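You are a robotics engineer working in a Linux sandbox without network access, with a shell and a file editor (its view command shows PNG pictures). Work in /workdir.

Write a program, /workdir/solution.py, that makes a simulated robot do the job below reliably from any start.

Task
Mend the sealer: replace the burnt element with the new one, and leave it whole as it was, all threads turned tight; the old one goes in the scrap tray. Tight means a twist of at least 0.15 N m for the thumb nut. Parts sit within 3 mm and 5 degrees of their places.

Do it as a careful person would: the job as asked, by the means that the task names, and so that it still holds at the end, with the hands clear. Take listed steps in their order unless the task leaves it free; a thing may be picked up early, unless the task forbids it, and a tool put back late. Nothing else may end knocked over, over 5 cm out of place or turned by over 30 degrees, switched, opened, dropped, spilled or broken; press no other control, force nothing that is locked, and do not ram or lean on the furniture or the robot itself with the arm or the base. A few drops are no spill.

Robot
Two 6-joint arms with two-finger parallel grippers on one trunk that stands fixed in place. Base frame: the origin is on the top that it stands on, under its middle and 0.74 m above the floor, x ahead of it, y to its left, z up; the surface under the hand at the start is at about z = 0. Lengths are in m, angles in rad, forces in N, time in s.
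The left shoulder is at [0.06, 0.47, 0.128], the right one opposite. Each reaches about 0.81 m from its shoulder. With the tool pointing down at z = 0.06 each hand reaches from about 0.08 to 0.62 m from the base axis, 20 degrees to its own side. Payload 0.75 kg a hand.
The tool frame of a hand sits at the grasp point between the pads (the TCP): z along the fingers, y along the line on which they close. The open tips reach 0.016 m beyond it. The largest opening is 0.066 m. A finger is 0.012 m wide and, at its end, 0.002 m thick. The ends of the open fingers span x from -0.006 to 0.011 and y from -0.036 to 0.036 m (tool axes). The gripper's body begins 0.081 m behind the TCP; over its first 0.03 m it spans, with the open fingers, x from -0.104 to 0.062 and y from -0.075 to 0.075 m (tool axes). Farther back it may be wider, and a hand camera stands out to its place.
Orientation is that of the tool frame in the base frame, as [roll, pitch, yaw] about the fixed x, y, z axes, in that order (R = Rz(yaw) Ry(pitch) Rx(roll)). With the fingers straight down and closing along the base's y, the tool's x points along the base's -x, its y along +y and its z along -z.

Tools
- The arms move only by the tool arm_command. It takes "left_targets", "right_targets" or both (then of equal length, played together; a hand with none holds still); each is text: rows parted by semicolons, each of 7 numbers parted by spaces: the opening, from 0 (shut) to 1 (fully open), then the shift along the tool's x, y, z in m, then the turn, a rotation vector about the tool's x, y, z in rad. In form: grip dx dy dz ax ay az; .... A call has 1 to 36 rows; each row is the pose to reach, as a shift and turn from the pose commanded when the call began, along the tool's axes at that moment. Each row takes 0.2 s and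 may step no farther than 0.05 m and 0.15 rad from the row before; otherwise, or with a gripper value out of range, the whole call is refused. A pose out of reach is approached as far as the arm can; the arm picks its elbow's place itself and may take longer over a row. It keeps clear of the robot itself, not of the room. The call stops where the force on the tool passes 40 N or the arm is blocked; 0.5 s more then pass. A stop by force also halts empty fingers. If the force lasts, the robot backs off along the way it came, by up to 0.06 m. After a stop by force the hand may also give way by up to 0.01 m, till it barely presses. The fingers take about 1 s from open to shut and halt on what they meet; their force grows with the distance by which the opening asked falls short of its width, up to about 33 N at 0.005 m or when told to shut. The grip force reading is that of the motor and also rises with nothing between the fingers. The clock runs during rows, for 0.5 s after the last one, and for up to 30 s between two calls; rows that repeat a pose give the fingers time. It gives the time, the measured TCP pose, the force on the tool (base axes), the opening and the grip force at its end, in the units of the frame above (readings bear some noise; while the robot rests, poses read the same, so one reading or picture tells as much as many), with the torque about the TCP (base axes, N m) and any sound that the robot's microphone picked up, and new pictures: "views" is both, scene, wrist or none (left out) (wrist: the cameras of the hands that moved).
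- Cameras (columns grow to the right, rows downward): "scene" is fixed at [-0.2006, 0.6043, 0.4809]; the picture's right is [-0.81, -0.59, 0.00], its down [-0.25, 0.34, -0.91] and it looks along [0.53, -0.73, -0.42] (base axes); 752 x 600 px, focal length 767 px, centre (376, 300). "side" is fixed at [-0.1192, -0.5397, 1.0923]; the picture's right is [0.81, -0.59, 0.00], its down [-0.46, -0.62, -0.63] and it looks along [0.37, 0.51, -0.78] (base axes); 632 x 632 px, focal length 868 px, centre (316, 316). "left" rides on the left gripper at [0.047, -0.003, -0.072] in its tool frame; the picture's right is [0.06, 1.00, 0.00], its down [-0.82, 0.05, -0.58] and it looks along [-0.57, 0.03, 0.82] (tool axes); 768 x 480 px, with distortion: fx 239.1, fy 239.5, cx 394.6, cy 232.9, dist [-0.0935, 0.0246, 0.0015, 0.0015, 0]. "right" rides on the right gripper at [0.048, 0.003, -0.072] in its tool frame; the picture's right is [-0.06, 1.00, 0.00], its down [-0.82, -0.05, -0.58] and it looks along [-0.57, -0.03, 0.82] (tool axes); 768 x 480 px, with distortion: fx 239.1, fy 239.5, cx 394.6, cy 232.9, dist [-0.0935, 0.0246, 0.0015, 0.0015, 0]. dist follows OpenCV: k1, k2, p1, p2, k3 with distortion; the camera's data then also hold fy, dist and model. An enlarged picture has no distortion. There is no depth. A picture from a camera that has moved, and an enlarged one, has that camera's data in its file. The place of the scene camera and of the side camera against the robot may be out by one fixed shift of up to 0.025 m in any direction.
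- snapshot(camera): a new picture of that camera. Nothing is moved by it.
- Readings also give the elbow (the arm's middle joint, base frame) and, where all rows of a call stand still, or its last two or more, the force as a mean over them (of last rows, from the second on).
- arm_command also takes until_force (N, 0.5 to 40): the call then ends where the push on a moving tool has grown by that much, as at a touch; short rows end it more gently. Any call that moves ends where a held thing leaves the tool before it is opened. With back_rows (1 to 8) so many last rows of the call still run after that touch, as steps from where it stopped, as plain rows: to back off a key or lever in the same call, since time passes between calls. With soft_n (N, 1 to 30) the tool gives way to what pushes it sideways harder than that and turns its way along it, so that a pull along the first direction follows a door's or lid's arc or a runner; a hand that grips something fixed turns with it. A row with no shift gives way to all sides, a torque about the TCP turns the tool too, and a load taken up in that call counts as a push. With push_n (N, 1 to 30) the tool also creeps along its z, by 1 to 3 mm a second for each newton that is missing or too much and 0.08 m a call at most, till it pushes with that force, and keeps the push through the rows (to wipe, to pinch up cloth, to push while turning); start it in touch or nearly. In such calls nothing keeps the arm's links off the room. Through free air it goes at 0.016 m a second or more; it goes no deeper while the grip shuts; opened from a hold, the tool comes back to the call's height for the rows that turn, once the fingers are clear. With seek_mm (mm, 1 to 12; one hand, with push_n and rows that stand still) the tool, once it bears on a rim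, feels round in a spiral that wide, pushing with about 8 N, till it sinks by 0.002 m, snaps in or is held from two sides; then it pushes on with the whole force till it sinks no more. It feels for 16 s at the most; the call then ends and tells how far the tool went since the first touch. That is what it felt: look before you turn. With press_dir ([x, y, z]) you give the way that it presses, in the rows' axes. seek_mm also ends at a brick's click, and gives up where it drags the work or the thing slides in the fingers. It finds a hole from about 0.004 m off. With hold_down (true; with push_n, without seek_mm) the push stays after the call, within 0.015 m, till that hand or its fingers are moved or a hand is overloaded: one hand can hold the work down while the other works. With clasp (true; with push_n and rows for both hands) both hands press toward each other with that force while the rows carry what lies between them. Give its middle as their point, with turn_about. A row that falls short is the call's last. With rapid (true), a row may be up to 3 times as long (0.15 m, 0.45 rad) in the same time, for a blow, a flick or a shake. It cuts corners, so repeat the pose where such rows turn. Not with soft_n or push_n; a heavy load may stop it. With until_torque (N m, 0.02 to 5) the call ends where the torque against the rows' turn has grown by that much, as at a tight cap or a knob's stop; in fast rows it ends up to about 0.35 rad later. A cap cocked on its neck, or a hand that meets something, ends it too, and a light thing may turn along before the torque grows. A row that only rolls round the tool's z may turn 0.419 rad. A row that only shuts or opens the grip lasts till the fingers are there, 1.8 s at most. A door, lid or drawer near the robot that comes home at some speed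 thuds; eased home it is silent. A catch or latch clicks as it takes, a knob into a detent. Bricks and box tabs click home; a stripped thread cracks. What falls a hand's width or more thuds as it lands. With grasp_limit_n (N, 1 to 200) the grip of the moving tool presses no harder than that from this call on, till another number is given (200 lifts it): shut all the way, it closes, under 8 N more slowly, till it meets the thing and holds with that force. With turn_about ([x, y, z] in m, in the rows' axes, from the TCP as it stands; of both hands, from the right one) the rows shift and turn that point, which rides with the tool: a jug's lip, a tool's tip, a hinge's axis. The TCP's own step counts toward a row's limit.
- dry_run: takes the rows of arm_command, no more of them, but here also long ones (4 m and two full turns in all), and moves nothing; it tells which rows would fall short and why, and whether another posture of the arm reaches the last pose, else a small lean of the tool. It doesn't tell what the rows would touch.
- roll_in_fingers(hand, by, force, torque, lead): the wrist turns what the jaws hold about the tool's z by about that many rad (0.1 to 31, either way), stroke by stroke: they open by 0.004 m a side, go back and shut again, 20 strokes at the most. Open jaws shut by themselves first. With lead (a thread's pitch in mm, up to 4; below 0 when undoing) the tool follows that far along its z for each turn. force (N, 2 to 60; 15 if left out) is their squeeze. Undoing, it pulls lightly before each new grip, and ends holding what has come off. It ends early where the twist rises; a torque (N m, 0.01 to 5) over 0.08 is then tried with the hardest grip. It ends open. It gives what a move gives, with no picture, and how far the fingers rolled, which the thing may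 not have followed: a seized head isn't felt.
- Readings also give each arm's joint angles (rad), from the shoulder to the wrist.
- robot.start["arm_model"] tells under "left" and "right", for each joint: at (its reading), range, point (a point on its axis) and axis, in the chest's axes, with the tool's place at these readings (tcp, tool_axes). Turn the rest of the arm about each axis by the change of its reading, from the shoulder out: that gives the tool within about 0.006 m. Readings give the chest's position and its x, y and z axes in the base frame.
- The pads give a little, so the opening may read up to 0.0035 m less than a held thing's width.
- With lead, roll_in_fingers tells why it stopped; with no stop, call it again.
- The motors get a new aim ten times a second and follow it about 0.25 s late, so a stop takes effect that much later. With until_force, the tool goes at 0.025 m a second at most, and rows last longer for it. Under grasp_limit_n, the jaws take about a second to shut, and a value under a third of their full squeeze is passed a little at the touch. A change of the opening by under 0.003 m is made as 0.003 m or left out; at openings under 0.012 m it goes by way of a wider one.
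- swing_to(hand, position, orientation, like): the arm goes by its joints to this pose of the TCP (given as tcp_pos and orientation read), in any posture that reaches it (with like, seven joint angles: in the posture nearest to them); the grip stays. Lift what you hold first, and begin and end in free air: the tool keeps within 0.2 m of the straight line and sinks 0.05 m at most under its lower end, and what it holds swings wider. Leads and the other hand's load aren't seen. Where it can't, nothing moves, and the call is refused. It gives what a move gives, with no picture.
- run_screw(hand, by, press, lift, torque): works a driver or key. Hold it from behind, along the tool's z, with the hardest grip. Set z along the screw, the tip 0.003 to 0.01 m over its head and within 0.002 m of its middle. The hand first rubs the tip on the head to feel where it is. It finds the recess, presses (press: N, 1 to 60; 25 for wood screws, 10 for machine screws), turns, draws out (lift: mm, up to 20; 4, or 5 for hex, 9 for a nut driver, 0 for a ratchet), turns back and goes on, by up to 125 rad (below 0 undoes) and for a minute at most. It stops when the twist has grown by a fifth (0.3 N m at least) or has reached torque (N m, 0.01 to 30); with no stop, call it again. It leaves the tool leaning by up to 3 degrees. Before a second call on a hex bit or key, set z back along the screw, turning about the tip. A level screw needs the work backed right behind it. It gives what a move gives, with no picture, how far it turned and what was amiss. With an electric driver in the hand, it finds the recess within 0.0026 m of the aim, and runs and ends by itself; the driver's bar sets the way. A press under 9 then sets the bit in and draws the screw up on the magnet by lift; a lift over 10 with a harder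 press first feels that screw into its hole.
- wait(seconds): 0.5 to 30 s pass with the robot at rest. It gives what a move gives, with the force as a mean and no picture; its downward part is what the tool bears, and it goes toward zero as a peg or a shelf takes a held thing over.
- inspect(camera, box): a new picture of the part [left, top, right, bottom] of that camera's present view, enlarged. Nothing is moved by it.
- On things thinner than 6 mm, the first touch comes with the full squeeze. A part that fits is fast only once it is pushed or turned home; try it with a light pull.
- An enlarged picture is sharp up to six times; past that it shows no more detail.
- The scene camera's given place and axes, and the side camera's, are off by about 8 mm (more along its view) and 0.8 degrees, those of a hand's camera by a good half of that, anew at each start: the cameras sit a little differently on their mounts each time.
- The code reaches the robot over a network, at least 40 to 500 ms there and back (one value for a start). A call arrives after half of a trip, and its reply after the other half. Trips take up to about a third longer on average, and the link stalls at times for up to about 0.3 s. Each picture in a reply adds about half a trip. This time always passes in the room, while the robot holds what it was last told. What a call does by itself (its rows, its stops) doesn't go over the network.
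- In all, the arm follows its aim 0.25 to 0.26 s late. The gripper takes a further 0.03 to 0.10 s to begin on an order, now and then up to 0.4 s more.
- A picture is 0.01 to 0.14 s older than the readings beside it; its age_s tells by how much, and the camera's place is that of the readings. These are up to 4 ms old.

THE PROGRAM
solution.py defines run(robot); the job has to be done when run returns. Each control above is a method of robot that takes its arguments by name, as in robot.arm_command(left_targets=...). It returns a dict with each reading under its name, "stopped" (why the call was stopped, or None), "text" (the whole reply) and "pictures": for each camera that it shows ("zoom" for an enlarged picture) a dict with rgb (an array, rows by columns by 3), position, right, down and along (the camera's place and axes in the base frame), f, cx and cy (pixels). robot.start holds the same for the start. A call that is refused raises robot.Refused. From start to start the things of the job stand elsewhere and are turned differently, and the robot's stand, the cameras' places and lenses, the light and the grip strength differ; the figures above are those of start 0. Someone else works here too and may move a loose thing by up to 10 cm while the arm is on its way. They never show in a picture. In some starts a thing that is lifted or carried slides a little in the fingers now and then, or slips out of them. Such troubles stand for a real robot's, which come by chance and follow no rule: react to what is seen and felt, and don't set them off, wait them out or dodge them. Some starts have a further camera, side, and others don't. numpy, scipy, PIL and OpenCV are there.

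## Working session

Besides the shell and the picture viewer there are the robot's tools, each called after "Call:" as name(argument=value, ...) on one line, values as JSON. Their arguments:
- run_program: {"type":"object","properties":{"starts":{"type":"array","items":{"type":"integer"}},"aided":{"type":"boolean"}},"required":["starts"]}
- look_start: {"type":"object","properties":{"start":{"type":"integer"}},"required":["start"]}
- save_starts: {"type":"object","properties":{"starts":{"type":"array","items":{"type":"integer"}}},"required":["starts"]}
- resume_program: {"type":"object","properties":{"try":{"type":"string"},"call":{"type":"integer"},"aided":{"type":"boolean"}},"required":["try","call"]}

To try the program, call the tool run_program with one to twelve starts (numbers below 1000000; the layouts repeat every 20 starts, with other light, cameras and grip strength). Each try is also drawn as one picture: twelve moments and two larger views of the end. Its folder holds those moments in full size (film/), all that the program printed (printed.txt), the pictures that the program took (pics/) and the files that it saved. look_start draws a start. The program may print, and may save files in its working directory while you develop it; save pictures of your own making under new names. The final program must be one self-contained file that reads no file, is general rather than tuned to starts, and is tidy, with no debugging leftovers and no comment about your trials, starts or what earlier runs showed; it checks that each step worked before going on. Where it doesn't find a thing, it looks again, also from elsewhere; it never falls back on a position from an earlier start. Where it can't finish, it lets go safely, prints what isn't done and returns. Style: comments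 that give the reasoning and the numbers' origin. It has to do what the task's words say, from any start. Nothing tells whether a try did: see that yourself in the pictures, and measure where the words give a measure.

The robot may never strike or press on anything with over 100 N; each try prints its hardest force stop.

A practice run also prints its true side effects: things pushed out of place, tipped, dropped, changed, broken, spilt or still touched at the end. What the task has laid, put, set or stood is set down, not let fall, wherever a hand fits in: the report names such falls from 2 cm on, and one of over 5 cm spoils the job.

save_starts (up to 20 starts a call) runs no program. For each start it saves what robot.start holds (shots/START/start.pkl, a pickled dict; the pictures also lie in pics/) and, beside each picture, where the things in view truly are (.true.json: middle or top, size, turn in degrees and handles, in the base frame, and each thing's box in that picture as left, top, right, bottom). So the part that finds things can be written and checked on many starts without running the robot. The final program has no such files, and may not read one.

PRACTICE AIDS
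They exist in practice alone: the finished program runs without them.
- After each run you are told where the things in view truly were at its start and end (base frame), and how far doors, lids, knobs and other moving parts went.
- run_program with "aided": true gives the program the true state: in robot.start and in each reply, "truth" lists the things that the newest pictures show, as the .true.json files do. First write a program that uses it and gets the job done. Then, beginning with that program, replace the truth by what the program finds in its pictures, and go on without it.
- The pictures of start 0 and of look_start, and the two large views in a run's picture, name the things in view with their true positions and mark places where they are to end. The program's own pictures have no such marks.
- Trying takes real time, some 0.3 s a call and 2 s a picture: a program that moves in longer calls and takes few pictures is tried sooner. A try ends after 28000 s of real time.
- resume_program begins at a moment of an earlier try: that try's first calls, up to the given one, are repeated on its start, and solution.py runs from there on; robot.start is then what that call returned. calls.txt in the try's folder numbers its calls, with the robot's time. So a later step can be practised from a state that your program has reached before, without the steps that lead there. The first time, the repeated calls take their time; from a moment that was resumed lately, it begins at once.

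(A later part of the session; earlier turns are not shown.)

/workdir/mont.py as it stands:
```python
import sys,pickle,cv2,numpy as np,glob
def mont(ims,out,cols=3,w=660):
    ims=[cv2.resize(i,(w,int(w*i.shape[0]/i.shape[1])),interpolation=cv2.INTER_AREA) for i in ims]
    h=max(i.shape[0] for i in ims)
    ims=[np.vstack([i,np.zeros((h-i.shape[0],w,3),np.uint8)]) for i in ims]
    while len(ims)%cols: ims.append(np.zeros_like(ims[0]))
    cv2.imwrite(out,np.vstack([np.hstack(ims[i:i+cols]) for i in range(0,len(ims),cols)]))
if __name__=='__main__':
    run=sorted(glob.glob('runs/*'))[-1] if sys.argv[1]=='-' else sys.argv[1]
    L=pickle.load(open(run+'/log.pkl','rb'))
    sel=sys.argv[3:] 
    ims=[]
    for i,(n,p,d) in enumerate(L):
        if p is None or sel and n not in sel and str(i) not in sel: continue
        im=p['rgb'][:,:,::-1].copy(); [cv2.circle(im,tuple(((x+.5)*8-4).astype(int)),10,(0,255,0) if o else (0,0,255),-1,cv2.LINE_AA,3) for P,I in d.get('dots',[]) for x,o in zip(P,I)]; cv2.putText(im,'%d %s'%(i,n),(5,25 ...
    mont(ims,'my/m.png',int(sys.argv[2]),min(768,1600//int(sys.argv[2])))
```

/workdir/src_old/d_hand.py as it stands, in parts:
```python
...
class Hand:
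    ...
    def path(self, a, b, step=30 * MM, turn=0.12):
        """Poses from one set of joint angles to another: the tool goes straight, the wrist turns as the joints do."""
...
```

View /workdir/runs/108_start1958/film.png

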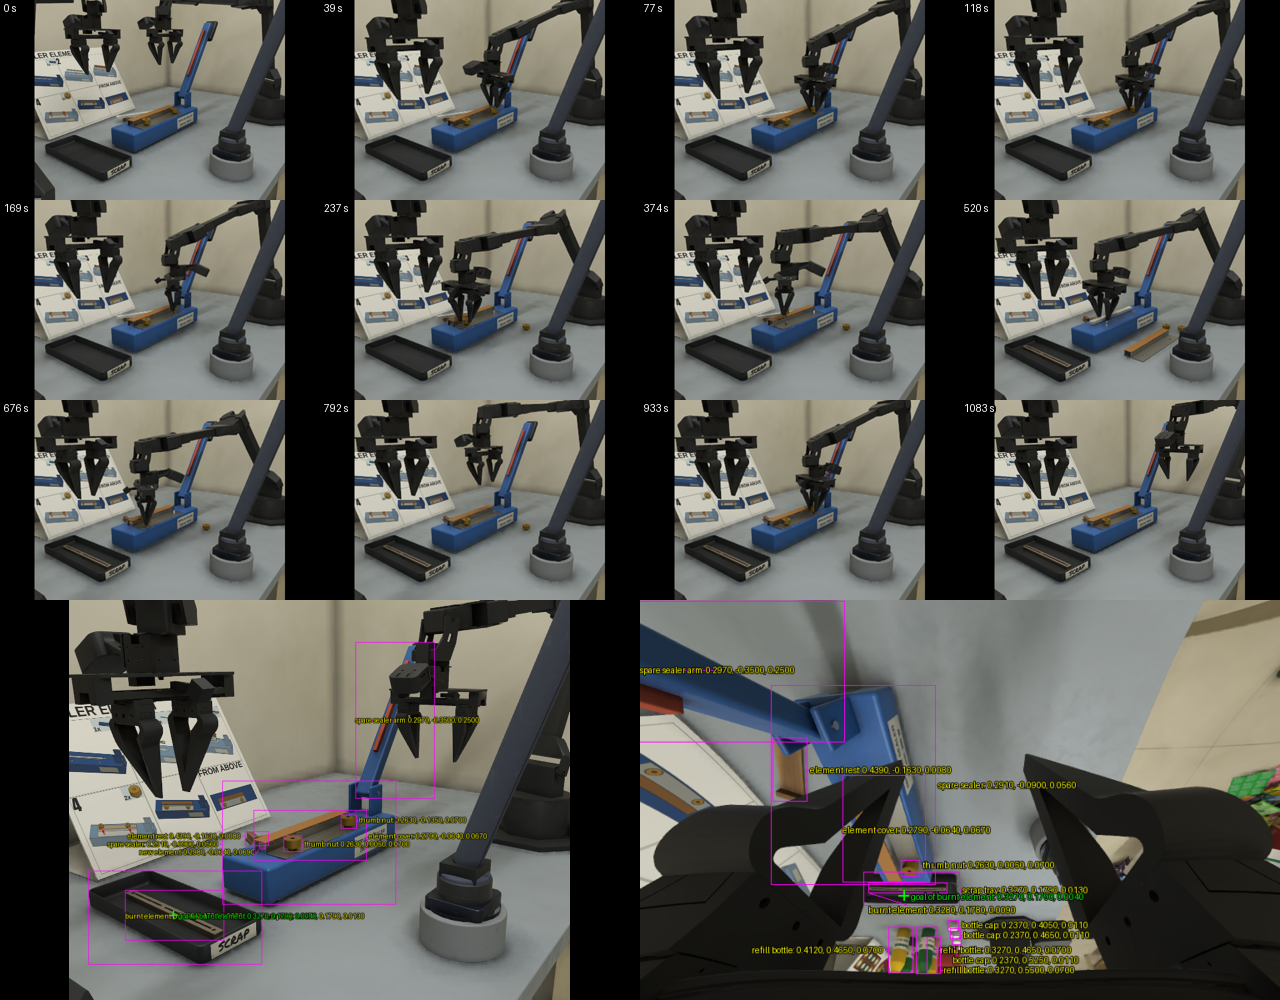

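```bash
cd /workdir && grep -n "is not where it was" -B32 -A8 src/e_job.py | cut -c1-170; cat pm.py; for s in 1958 1979 1983; do echo $s; awk '$2>735 && $2<900' runs/108_start$s/calls.txt | awk '{printf "%s:%s:%s ", $1,$2,substr($4,1,4)}' | cut -c1-1300; echo; done; ls runs/108_start1958/pics | head -5; ls runs/108_start1958/pics/*.png | wc -l
```

```text
518-            note('  ribbon %d of %d' % (ribbon.count, ribbon.visible))  # DEV
519-            part.lie = UPRIGHT if ribbon.count > 15 else UPSIDE_DOWN
520-
521-    def measure(self, hand, part, view):
522-        """See exactly where a part is that is about where it should be."""
523-        expected, spread = part.expected()
524-        fit = self.fit_part(hand, part, view, expected, spread)
525-        fit.level = part.level
526-        if fit.share < 0.8:
527-            if part.hand or part.seated:
528-                hand.jolted(3 * MM * part.seated)
529-                other = self.fit_part(hand, part, view, expected, spread, 20)
530-                other.level = part.level
531-            else:
532-                other = self.seek(hand, part, view, part.upright_at(expected), 25 * MM, part.swing / 6, 8)
533-            fit = best_of([fit, other])
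534-        good = fit.share > (0.55 if fit.level is None else 0.62) and fit.count > 25
535-        shown(part.name, view, None, fit)  # DEV
536-        old = part.pose  # DEV
537-        if good:
538-            part.pose, part.level, part.seen = fit.pose if part.hand else hand.learn(view, fit), fit.level, True
539-            self.look_for_ribbon(part, view, known=part.lie == UPRIGHT)
540-        note('  measure' if good else '  MISS', part.name, '%.2f %d' % (fit.share, fit.count), ps(part.pose if good else fit.pose), 'ASKEW' * (fit.level is None), 'mo
541-        return good
542-
543-    def check(self, hand, *parts):
544-        """Look, and see that the parts are about where they were. A held part that the lamp's glare hides
545-        is taken to sit as before, as long as the fingers stand at its width."""
546-        view = self.look(hand)
547-        for part in parts:
548-            if not (view.steady if part is self.sealer else self.measure(hand, part, view) or part.gripped()):
549-                part.seen = part is self.sealer
550:                raise Setback(f'the {part.name} is not where it was')
551-            # Unless the picture is enlarged, a held nut's tilt of 2 degrees looks like 3 mm of distance.
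552-            if part in self.nuts and part.hand and not part.toppled:
553-                note('  ZOOM')  # DEV
554-                if self.measure(hand, part, hand.view(part.place, 140)):
555-                    part.held = pose(-part.nearer) @ part.held
556-
557-    def find_sealer(self, views, expected, radius):
558-        """The sealer's level pose in the frame of the views' cameras, or None."""
import sys,glob,cv2,os
from mont import mont
run,a,b,cols=sys.argv[1],int(sys.argv[2]),int(sys.argv[3]),int(sys.argv[4])
ims=[]
for p in sorted(glob.glob(run+'/pics/*.png')):
    n=int(os.path.basename(p).split('_')[0])
    if a<=n<=b:
        im=cv2.imread(p); cv2.putText(im,os.path.basename(p),(5,25),0,0.8,(0,255,255),2); ims.append(im)
mont(ims,'my/m.png',cols,min(768,1600//cols))
1958
387:736.1:arm_ 388:737.6:arm_ 389:739.1:arm_ 390:740.5:arm_ 391:742.0:arm_ 392:743.5:arm_ 393:744.9:arm_ 394:746.4:arm_ 395:747.9:arm_ 396:749.4:arm_ 397:750.9:arm_ 398:752.3:arm_ 399:753.8:arm_ 400:755.5:arm_ 401:760.2:arm_ 402:760.5:insp 403:762.3:arm_ 404:764.2:arm_ 405:765.5:arm_ 406:766.9:arm_ 407:768.4:arm_ 408:769.9:arm_ 409:771.3:arm_ 410:772.9:arm_ 411:774.4:arm_ 412:775.8:arm_ 413:777.3:arm_ 414:778.7:arm_ 415:780.2:arm_ 416:781.5:arm_ 417:783.6:arm_ 418:788.9:arm_ 419:789.2:snap 420:790.0:snap 421:792.0:dry_ 422:799.0:arm_ 423:799.3:snap 424:804.2:wait 425:806.9:arm_ 426:814.0:arm_ 427:814.3:snap 428:815.3:snap 429:819.6:arm_ 430:820.0:snap 431:822.2:dry_ 432:827.6:arm_ 433:828.0:snap 434:830.1:arm_ 435:830.5:snap 436:832.7:arm_ 437:834.5:arm_ 438:836.4:arm_ 439:838.3:arm_ 440:841.0:arm_ 441:841.4:snap 442:846.4:arm_ 443:847.6:arm_ 444:850.3:arm_ 445:851.8:arm_ 446:852.1:snap 447:858.3:arm_ 448:858.7:snap 449:860.9:arm_ 450:861.3:snap 451:863.2:arm_ 452:865.2:arm_ 453:866.5:arm_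 454:868.8:arm_ 455:870.5:arm_ 456:875.2:arm_ 457:875.6:snap 458:877.5:dry_ 459:881.8:arm_ 460:882.2:snap 461:884.3:arm_ 462:884.7:snap 463:886.9:arm_ 464:889.6:arm_ 465:889.9:snap 466:892.2:arm_ 467:894.1:arm_ 468:895.4:arm_ 469:898.0:arm_ 470:899.6:arm_ 471:899.9:snap 

1979
395:735.4:arm_ 396:736.8:arm_ 397:738.2:arm_ 398:739.6:arm_ 399:741.1:arm_ 400:742.5:arm_ 401:744.0:arm_ 402:745.5:arm_ 403:747.0:arm_ 404:748.4:arm_ 405:749.8:arm_ 406:751.2:arm_ 407:752.7:arm_ 408:754.1:arm_ 409:755.7:arm_ 410:757.1:arm_ 411:758.6:arm_ 412:760.0:arm_ 413:761.4:arm_ 414:762.8:arm_ 415:764.2:arm_ 416:765.6:arm_ 417:767.0:arm_ 418:768.4:arm_ 419:769.7:arm_ 420:774.1:arm_ 421:774.4:insp 422:776.2:arm_ 423:778.0:arm_ 424:779.8:arm_ 425:781.0:arm_ 426:782.4:arm_ 427:783.8:arm_ 428:785.2:arm_ 429:786.6:arm_ 430:788.0:arm_ 431:789.4:arm_ 432:790.8:arm_ 433:792.2:arm_ 434:793.6:arm_ 435:795.1:arm_ 436:796.3:arm_ 437:798.3:arm_ 438:803.6:arm_ 439:803.9:snap 440:804.7:snap 441:806.5:dry_ 442:813.0:arm_ 443:813.2:snap 444:815.4:arm_ 445:815.7:snap 446:818.7:arm_ 447:819.0:snap 448:821.2:arm_ 449:822.4:arm_ 450:825.0:arm_ 451:826.4:arm_ 452:826.7:snap 453:827.3:insp 454:831.7:arm_ 455:832.0:snap 456:832.7:insp 457:835.0:arm_ 458:835.2:snap 459:835.9:insp 460:837.9:arm_ 461:839.7:arm_ 462:841.5:arm_ 463:841.8:snap 464:842.4:insp 465:844.5:arm_ 466:846.3:arm_ 467:846.6:snap 468:847.2:insp 469:850.3:arm_ 470:850.6:snap 471:851.2:insp 472:854.9:arm_ 473:856.1:arm_ 474:860.5:arm_ 475:860.8:insp 476:862.5:arm_ 477:863.7:arm_ 478:868.1:arm_ 479:869.3:arm_ 480:873.8:arm_ 481:874.3:

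1983
396:738.8:arm_ 397:739.1:insp 398:740.8:arm_ 399:742.6:arm_ 400:743.9:arm_ 401:748.6:arm_ 402:749.8:arm_ 403:754.2:arm_ 404:754.6:insp 405:756.4:arm_ 406:758.2:arm_ 407:759.5:arm_ 408:764.0:arm_ 409:765.3:arm_ 410:769.7:arm_ 411:770.0:insp 412:771.8:arm_ 413:773.6:arm_ 414:774.9:arm_ 415:779.5:arm_ 416:780.8:arm_ 417:785.2:arm_ 418:785.6:insp 419:787.3:arm_ 420:789.4:arm_ 421:791.2:arm_ 422:793.1:arm_ 423:794.3:arm_ 424:798.8:arm_ 425:800.1:arm_ 426:804.5:arm_ 427:804.9:insp 428:806.6:arm_ 429:808.4:arm_ 430:810.2:arm_ 431:811.5:arm_ 432:813.0:arm_ 433:814.5:arm_ 434:815.9:arm_ 435:817.4:arm_ 436:818.9:arm_ 437:820.4:arm_ 438:821.8:arm_ 439:823.3:arm_ 440:824.8:arm_ 441:826.2:arm_ 442:827.7:arm_ 443:829.1:arm_ 444:830.6:arm_ 445:832.1:arm_ 446:833.5:arm_ 447:835.0:arm_ 448:836.4:arm_ 449:837.9:arm_ 450:839.3:arm_ 451:840.8:arm_ 452:842.2:arm_ 453:843.6:arm_ 454:845.1:arm_ 455:846.5:arm_ 456:847.8:arm_ 457:852.2:arm_ 458:852.6:insp 459:854.3:arm_ 460:856.2:arm_ 461:857.4:arm_ 462:858.9:arm_ 463:860.4:arm_ 464:861.9:arm_ 465:863.4:arm_ 466:864.8:arm_ 467:866.2:arm_ 468:867.7:arm_ 469:869.1:arm_ 470:870.4:arm_ 471:872.4:arm_ 472:878.0:arm_ 473:878.3:snap 474:879.0:snap 475:881.0:dry_ 476:888.2:arm_ 477:888.5:snap 478:890.6:arm_ 479:891.0:snap 480:893.1:arm_ 481:895.8:arm_ 482:896.1:

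000_left.json
000_left.png
000_right.json
000_right.png
000_scene.json
140
```

```bash
cd /workdir && cmp solution.py solution_108.py && echo same; for s in 1958 1979 1983; do echo $s; grep -n wait runs/108_start$s/calls.txt | head; done; ls runs/108_start1958/pics/*.png | xargs -n1 basename | tr '\n' ' ' | cut -c1-2600
```

```text
same
1958
424:424 804.2 s wait
1979
313:313 579.0 s wait
1983
200:200 391.5 s wait
350:350 652.1 s wait
000_left.png 000_right.png 000_scene.png 000_side.png 004_zoom.png 008_zoom.png 012_right.png 013_right.png 014_right.png 017_right.png 020_right.png 022_right.png 026_right.png 033_zoom.png 045_zoom.png 054_zoom.png 063_zoom.png 071_zoom.png 080_zoom.png 091_zoom.png 102_right.png 103_zoom.png 106_right.png 107_zoom.png 110_right.png 111_zoom.png 113_right.png 114_zoom.png 121_right.png 123_right.png 126_right.png 129_right.png 136_zoom.png 144_zoom.png 154_zoom.png 165_zoom.png 175_zoom.png 189_zoom.png 206_zoom.png 216_right.png 217_zoom.png 220_right.png 222_zoom.png 224_right.png 225_zoom.png 227_right.png 228_zoom.png 235_right.png 238_right.png 240_right.png 243_right.png 247_right.png 250_right.png 252_right.png 258_right.png 261_left.png 262_left.png 265_left.png 268_left.png 270_left.png 272_left.png 276_left.png 278_left.png 281_left.png 287_left.png 290_right.png 291_right.png 295_right.png 297_right.png 300_right.png 304_right.png 306_right.png 308_right.png 310_right.png 314_right.png 317_right.png 319_right.png 321_right.png 327_right.png 330_right.png 332_right.png 334_right.png 336_right.png 339_right.png 342_right.png 344_right.png 348_right.png 354_right.png 355_zoom.png 357_right.png 358_right.png 359_zoom.png 361_right.png 362_zoom.png 368_right.png 369_zoom.png 371_right.png 372_zoom.png 374_right.png 375_zoom.png 379_zoom.png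 387_zoom.png 394_zoom.png 401_zoom.png 410_zoom.png 422_zoom.png 453_zoom.png 470_right.png 471_right.png 475_right.png 479_right.png 480_right.png 482_right.png 485_right.png 487_right.png 494_right.png 499_right.png 501_right.png 503_right.png 510_right.png 514_right.png 516_right.png 519_right.png 525_right.png 526_zoom.png 528_right.png 529_zoom.png 531_right.png 532_zoom.png 534_right.png 535_zoom.png 539_zoom.png 547_zoom.png 554_zoom.png 561_zoom.png 570_zoom.png 578_zoom.png 609_zoom.png 624_right.png 625_right.png 
```

```bash
cd /workdir && python - <<'E'
import glob,os,cv2,re
from mont import mont
ims=[]
for s,w in ((1958,424),(1979,313),(1983,350)):
    run=f'runs/108_start{s}'
    calls=[l.split() for l in open(run+'/calls.txt')]
    shots=[int(c[0]) for c in calls if c[-1] in('snapshot','inspect')]
    pics=[p for p in sorted(glob.glob(run+'/pics/*.png')) if not os.path.basename(p).startswith('000')]
    print(s,len(shots),len(pics))
    k=max(i for i,n in enumerate(shots) if n<w)
    for j in (k,k+3,k+4):
        im=cv2.imread(pics[j]); cv2.putText(im,f'{s} call {shots[j]} '+os.path.basename(pics[j]),(5,25),0,0.8,(0,255,255),2); ims.append(im)
mont(ims,'my/m.png',3,560)
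E
```

```text
1958 136 136
1979 134 134
1983 152 152
```

View /workdir/my/m.png

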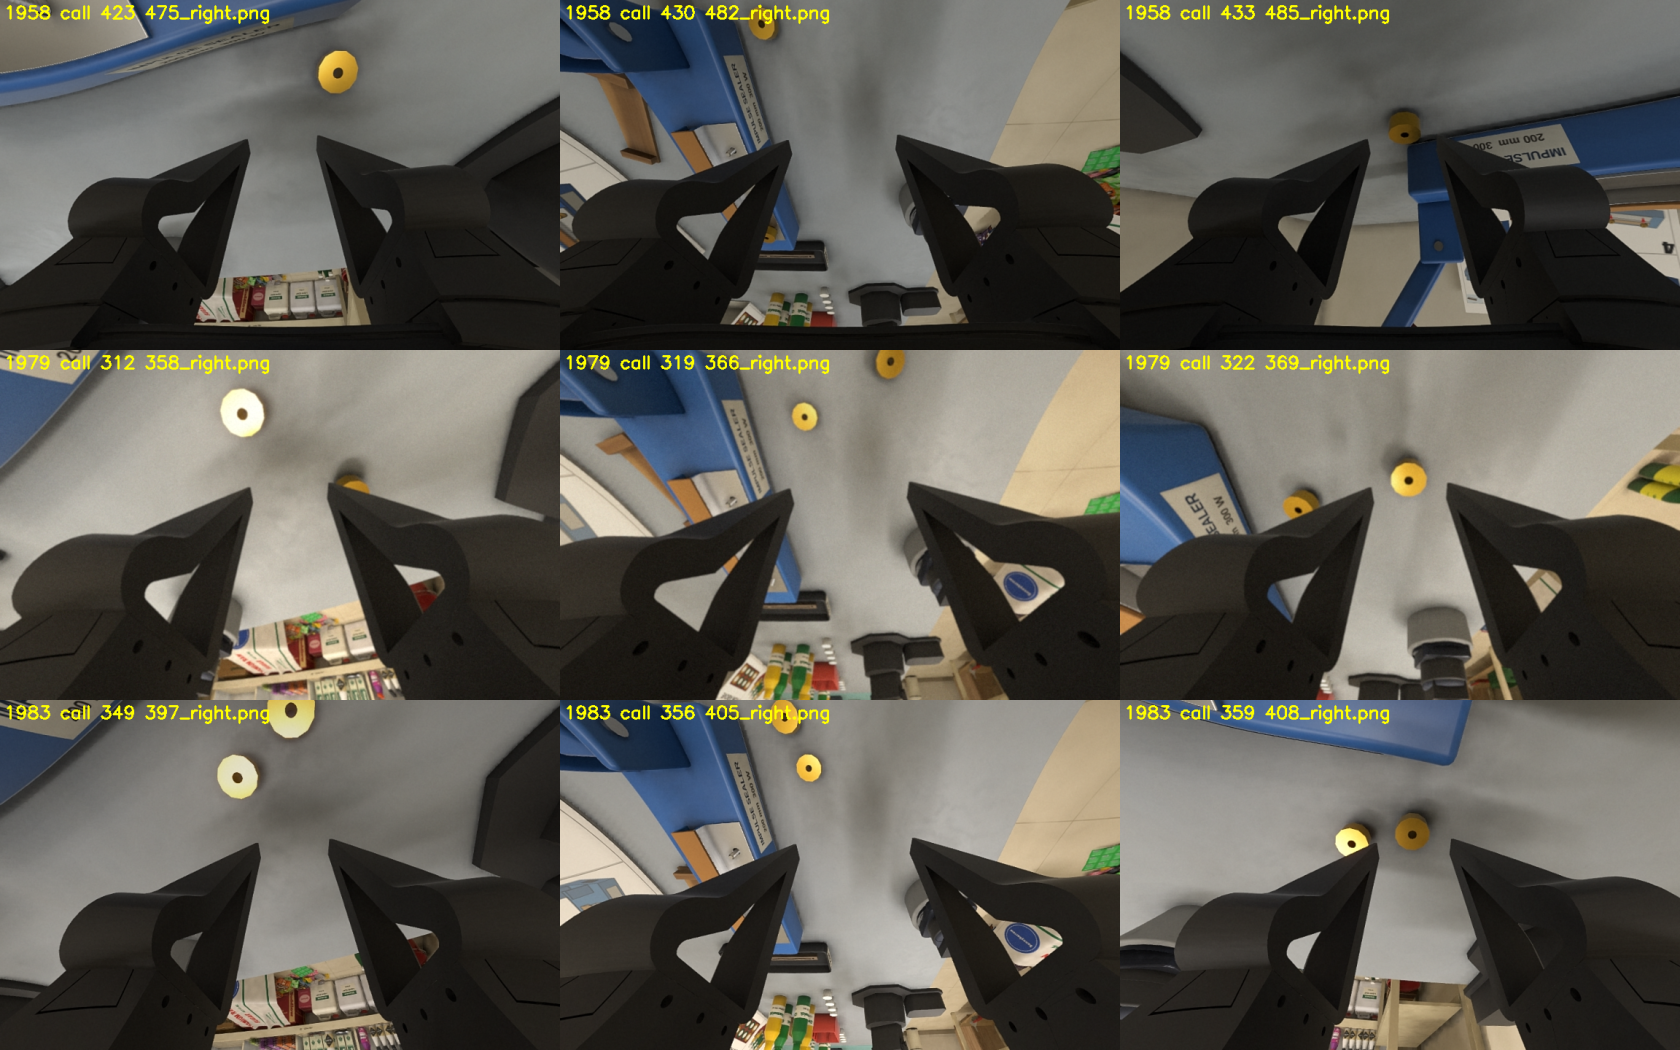

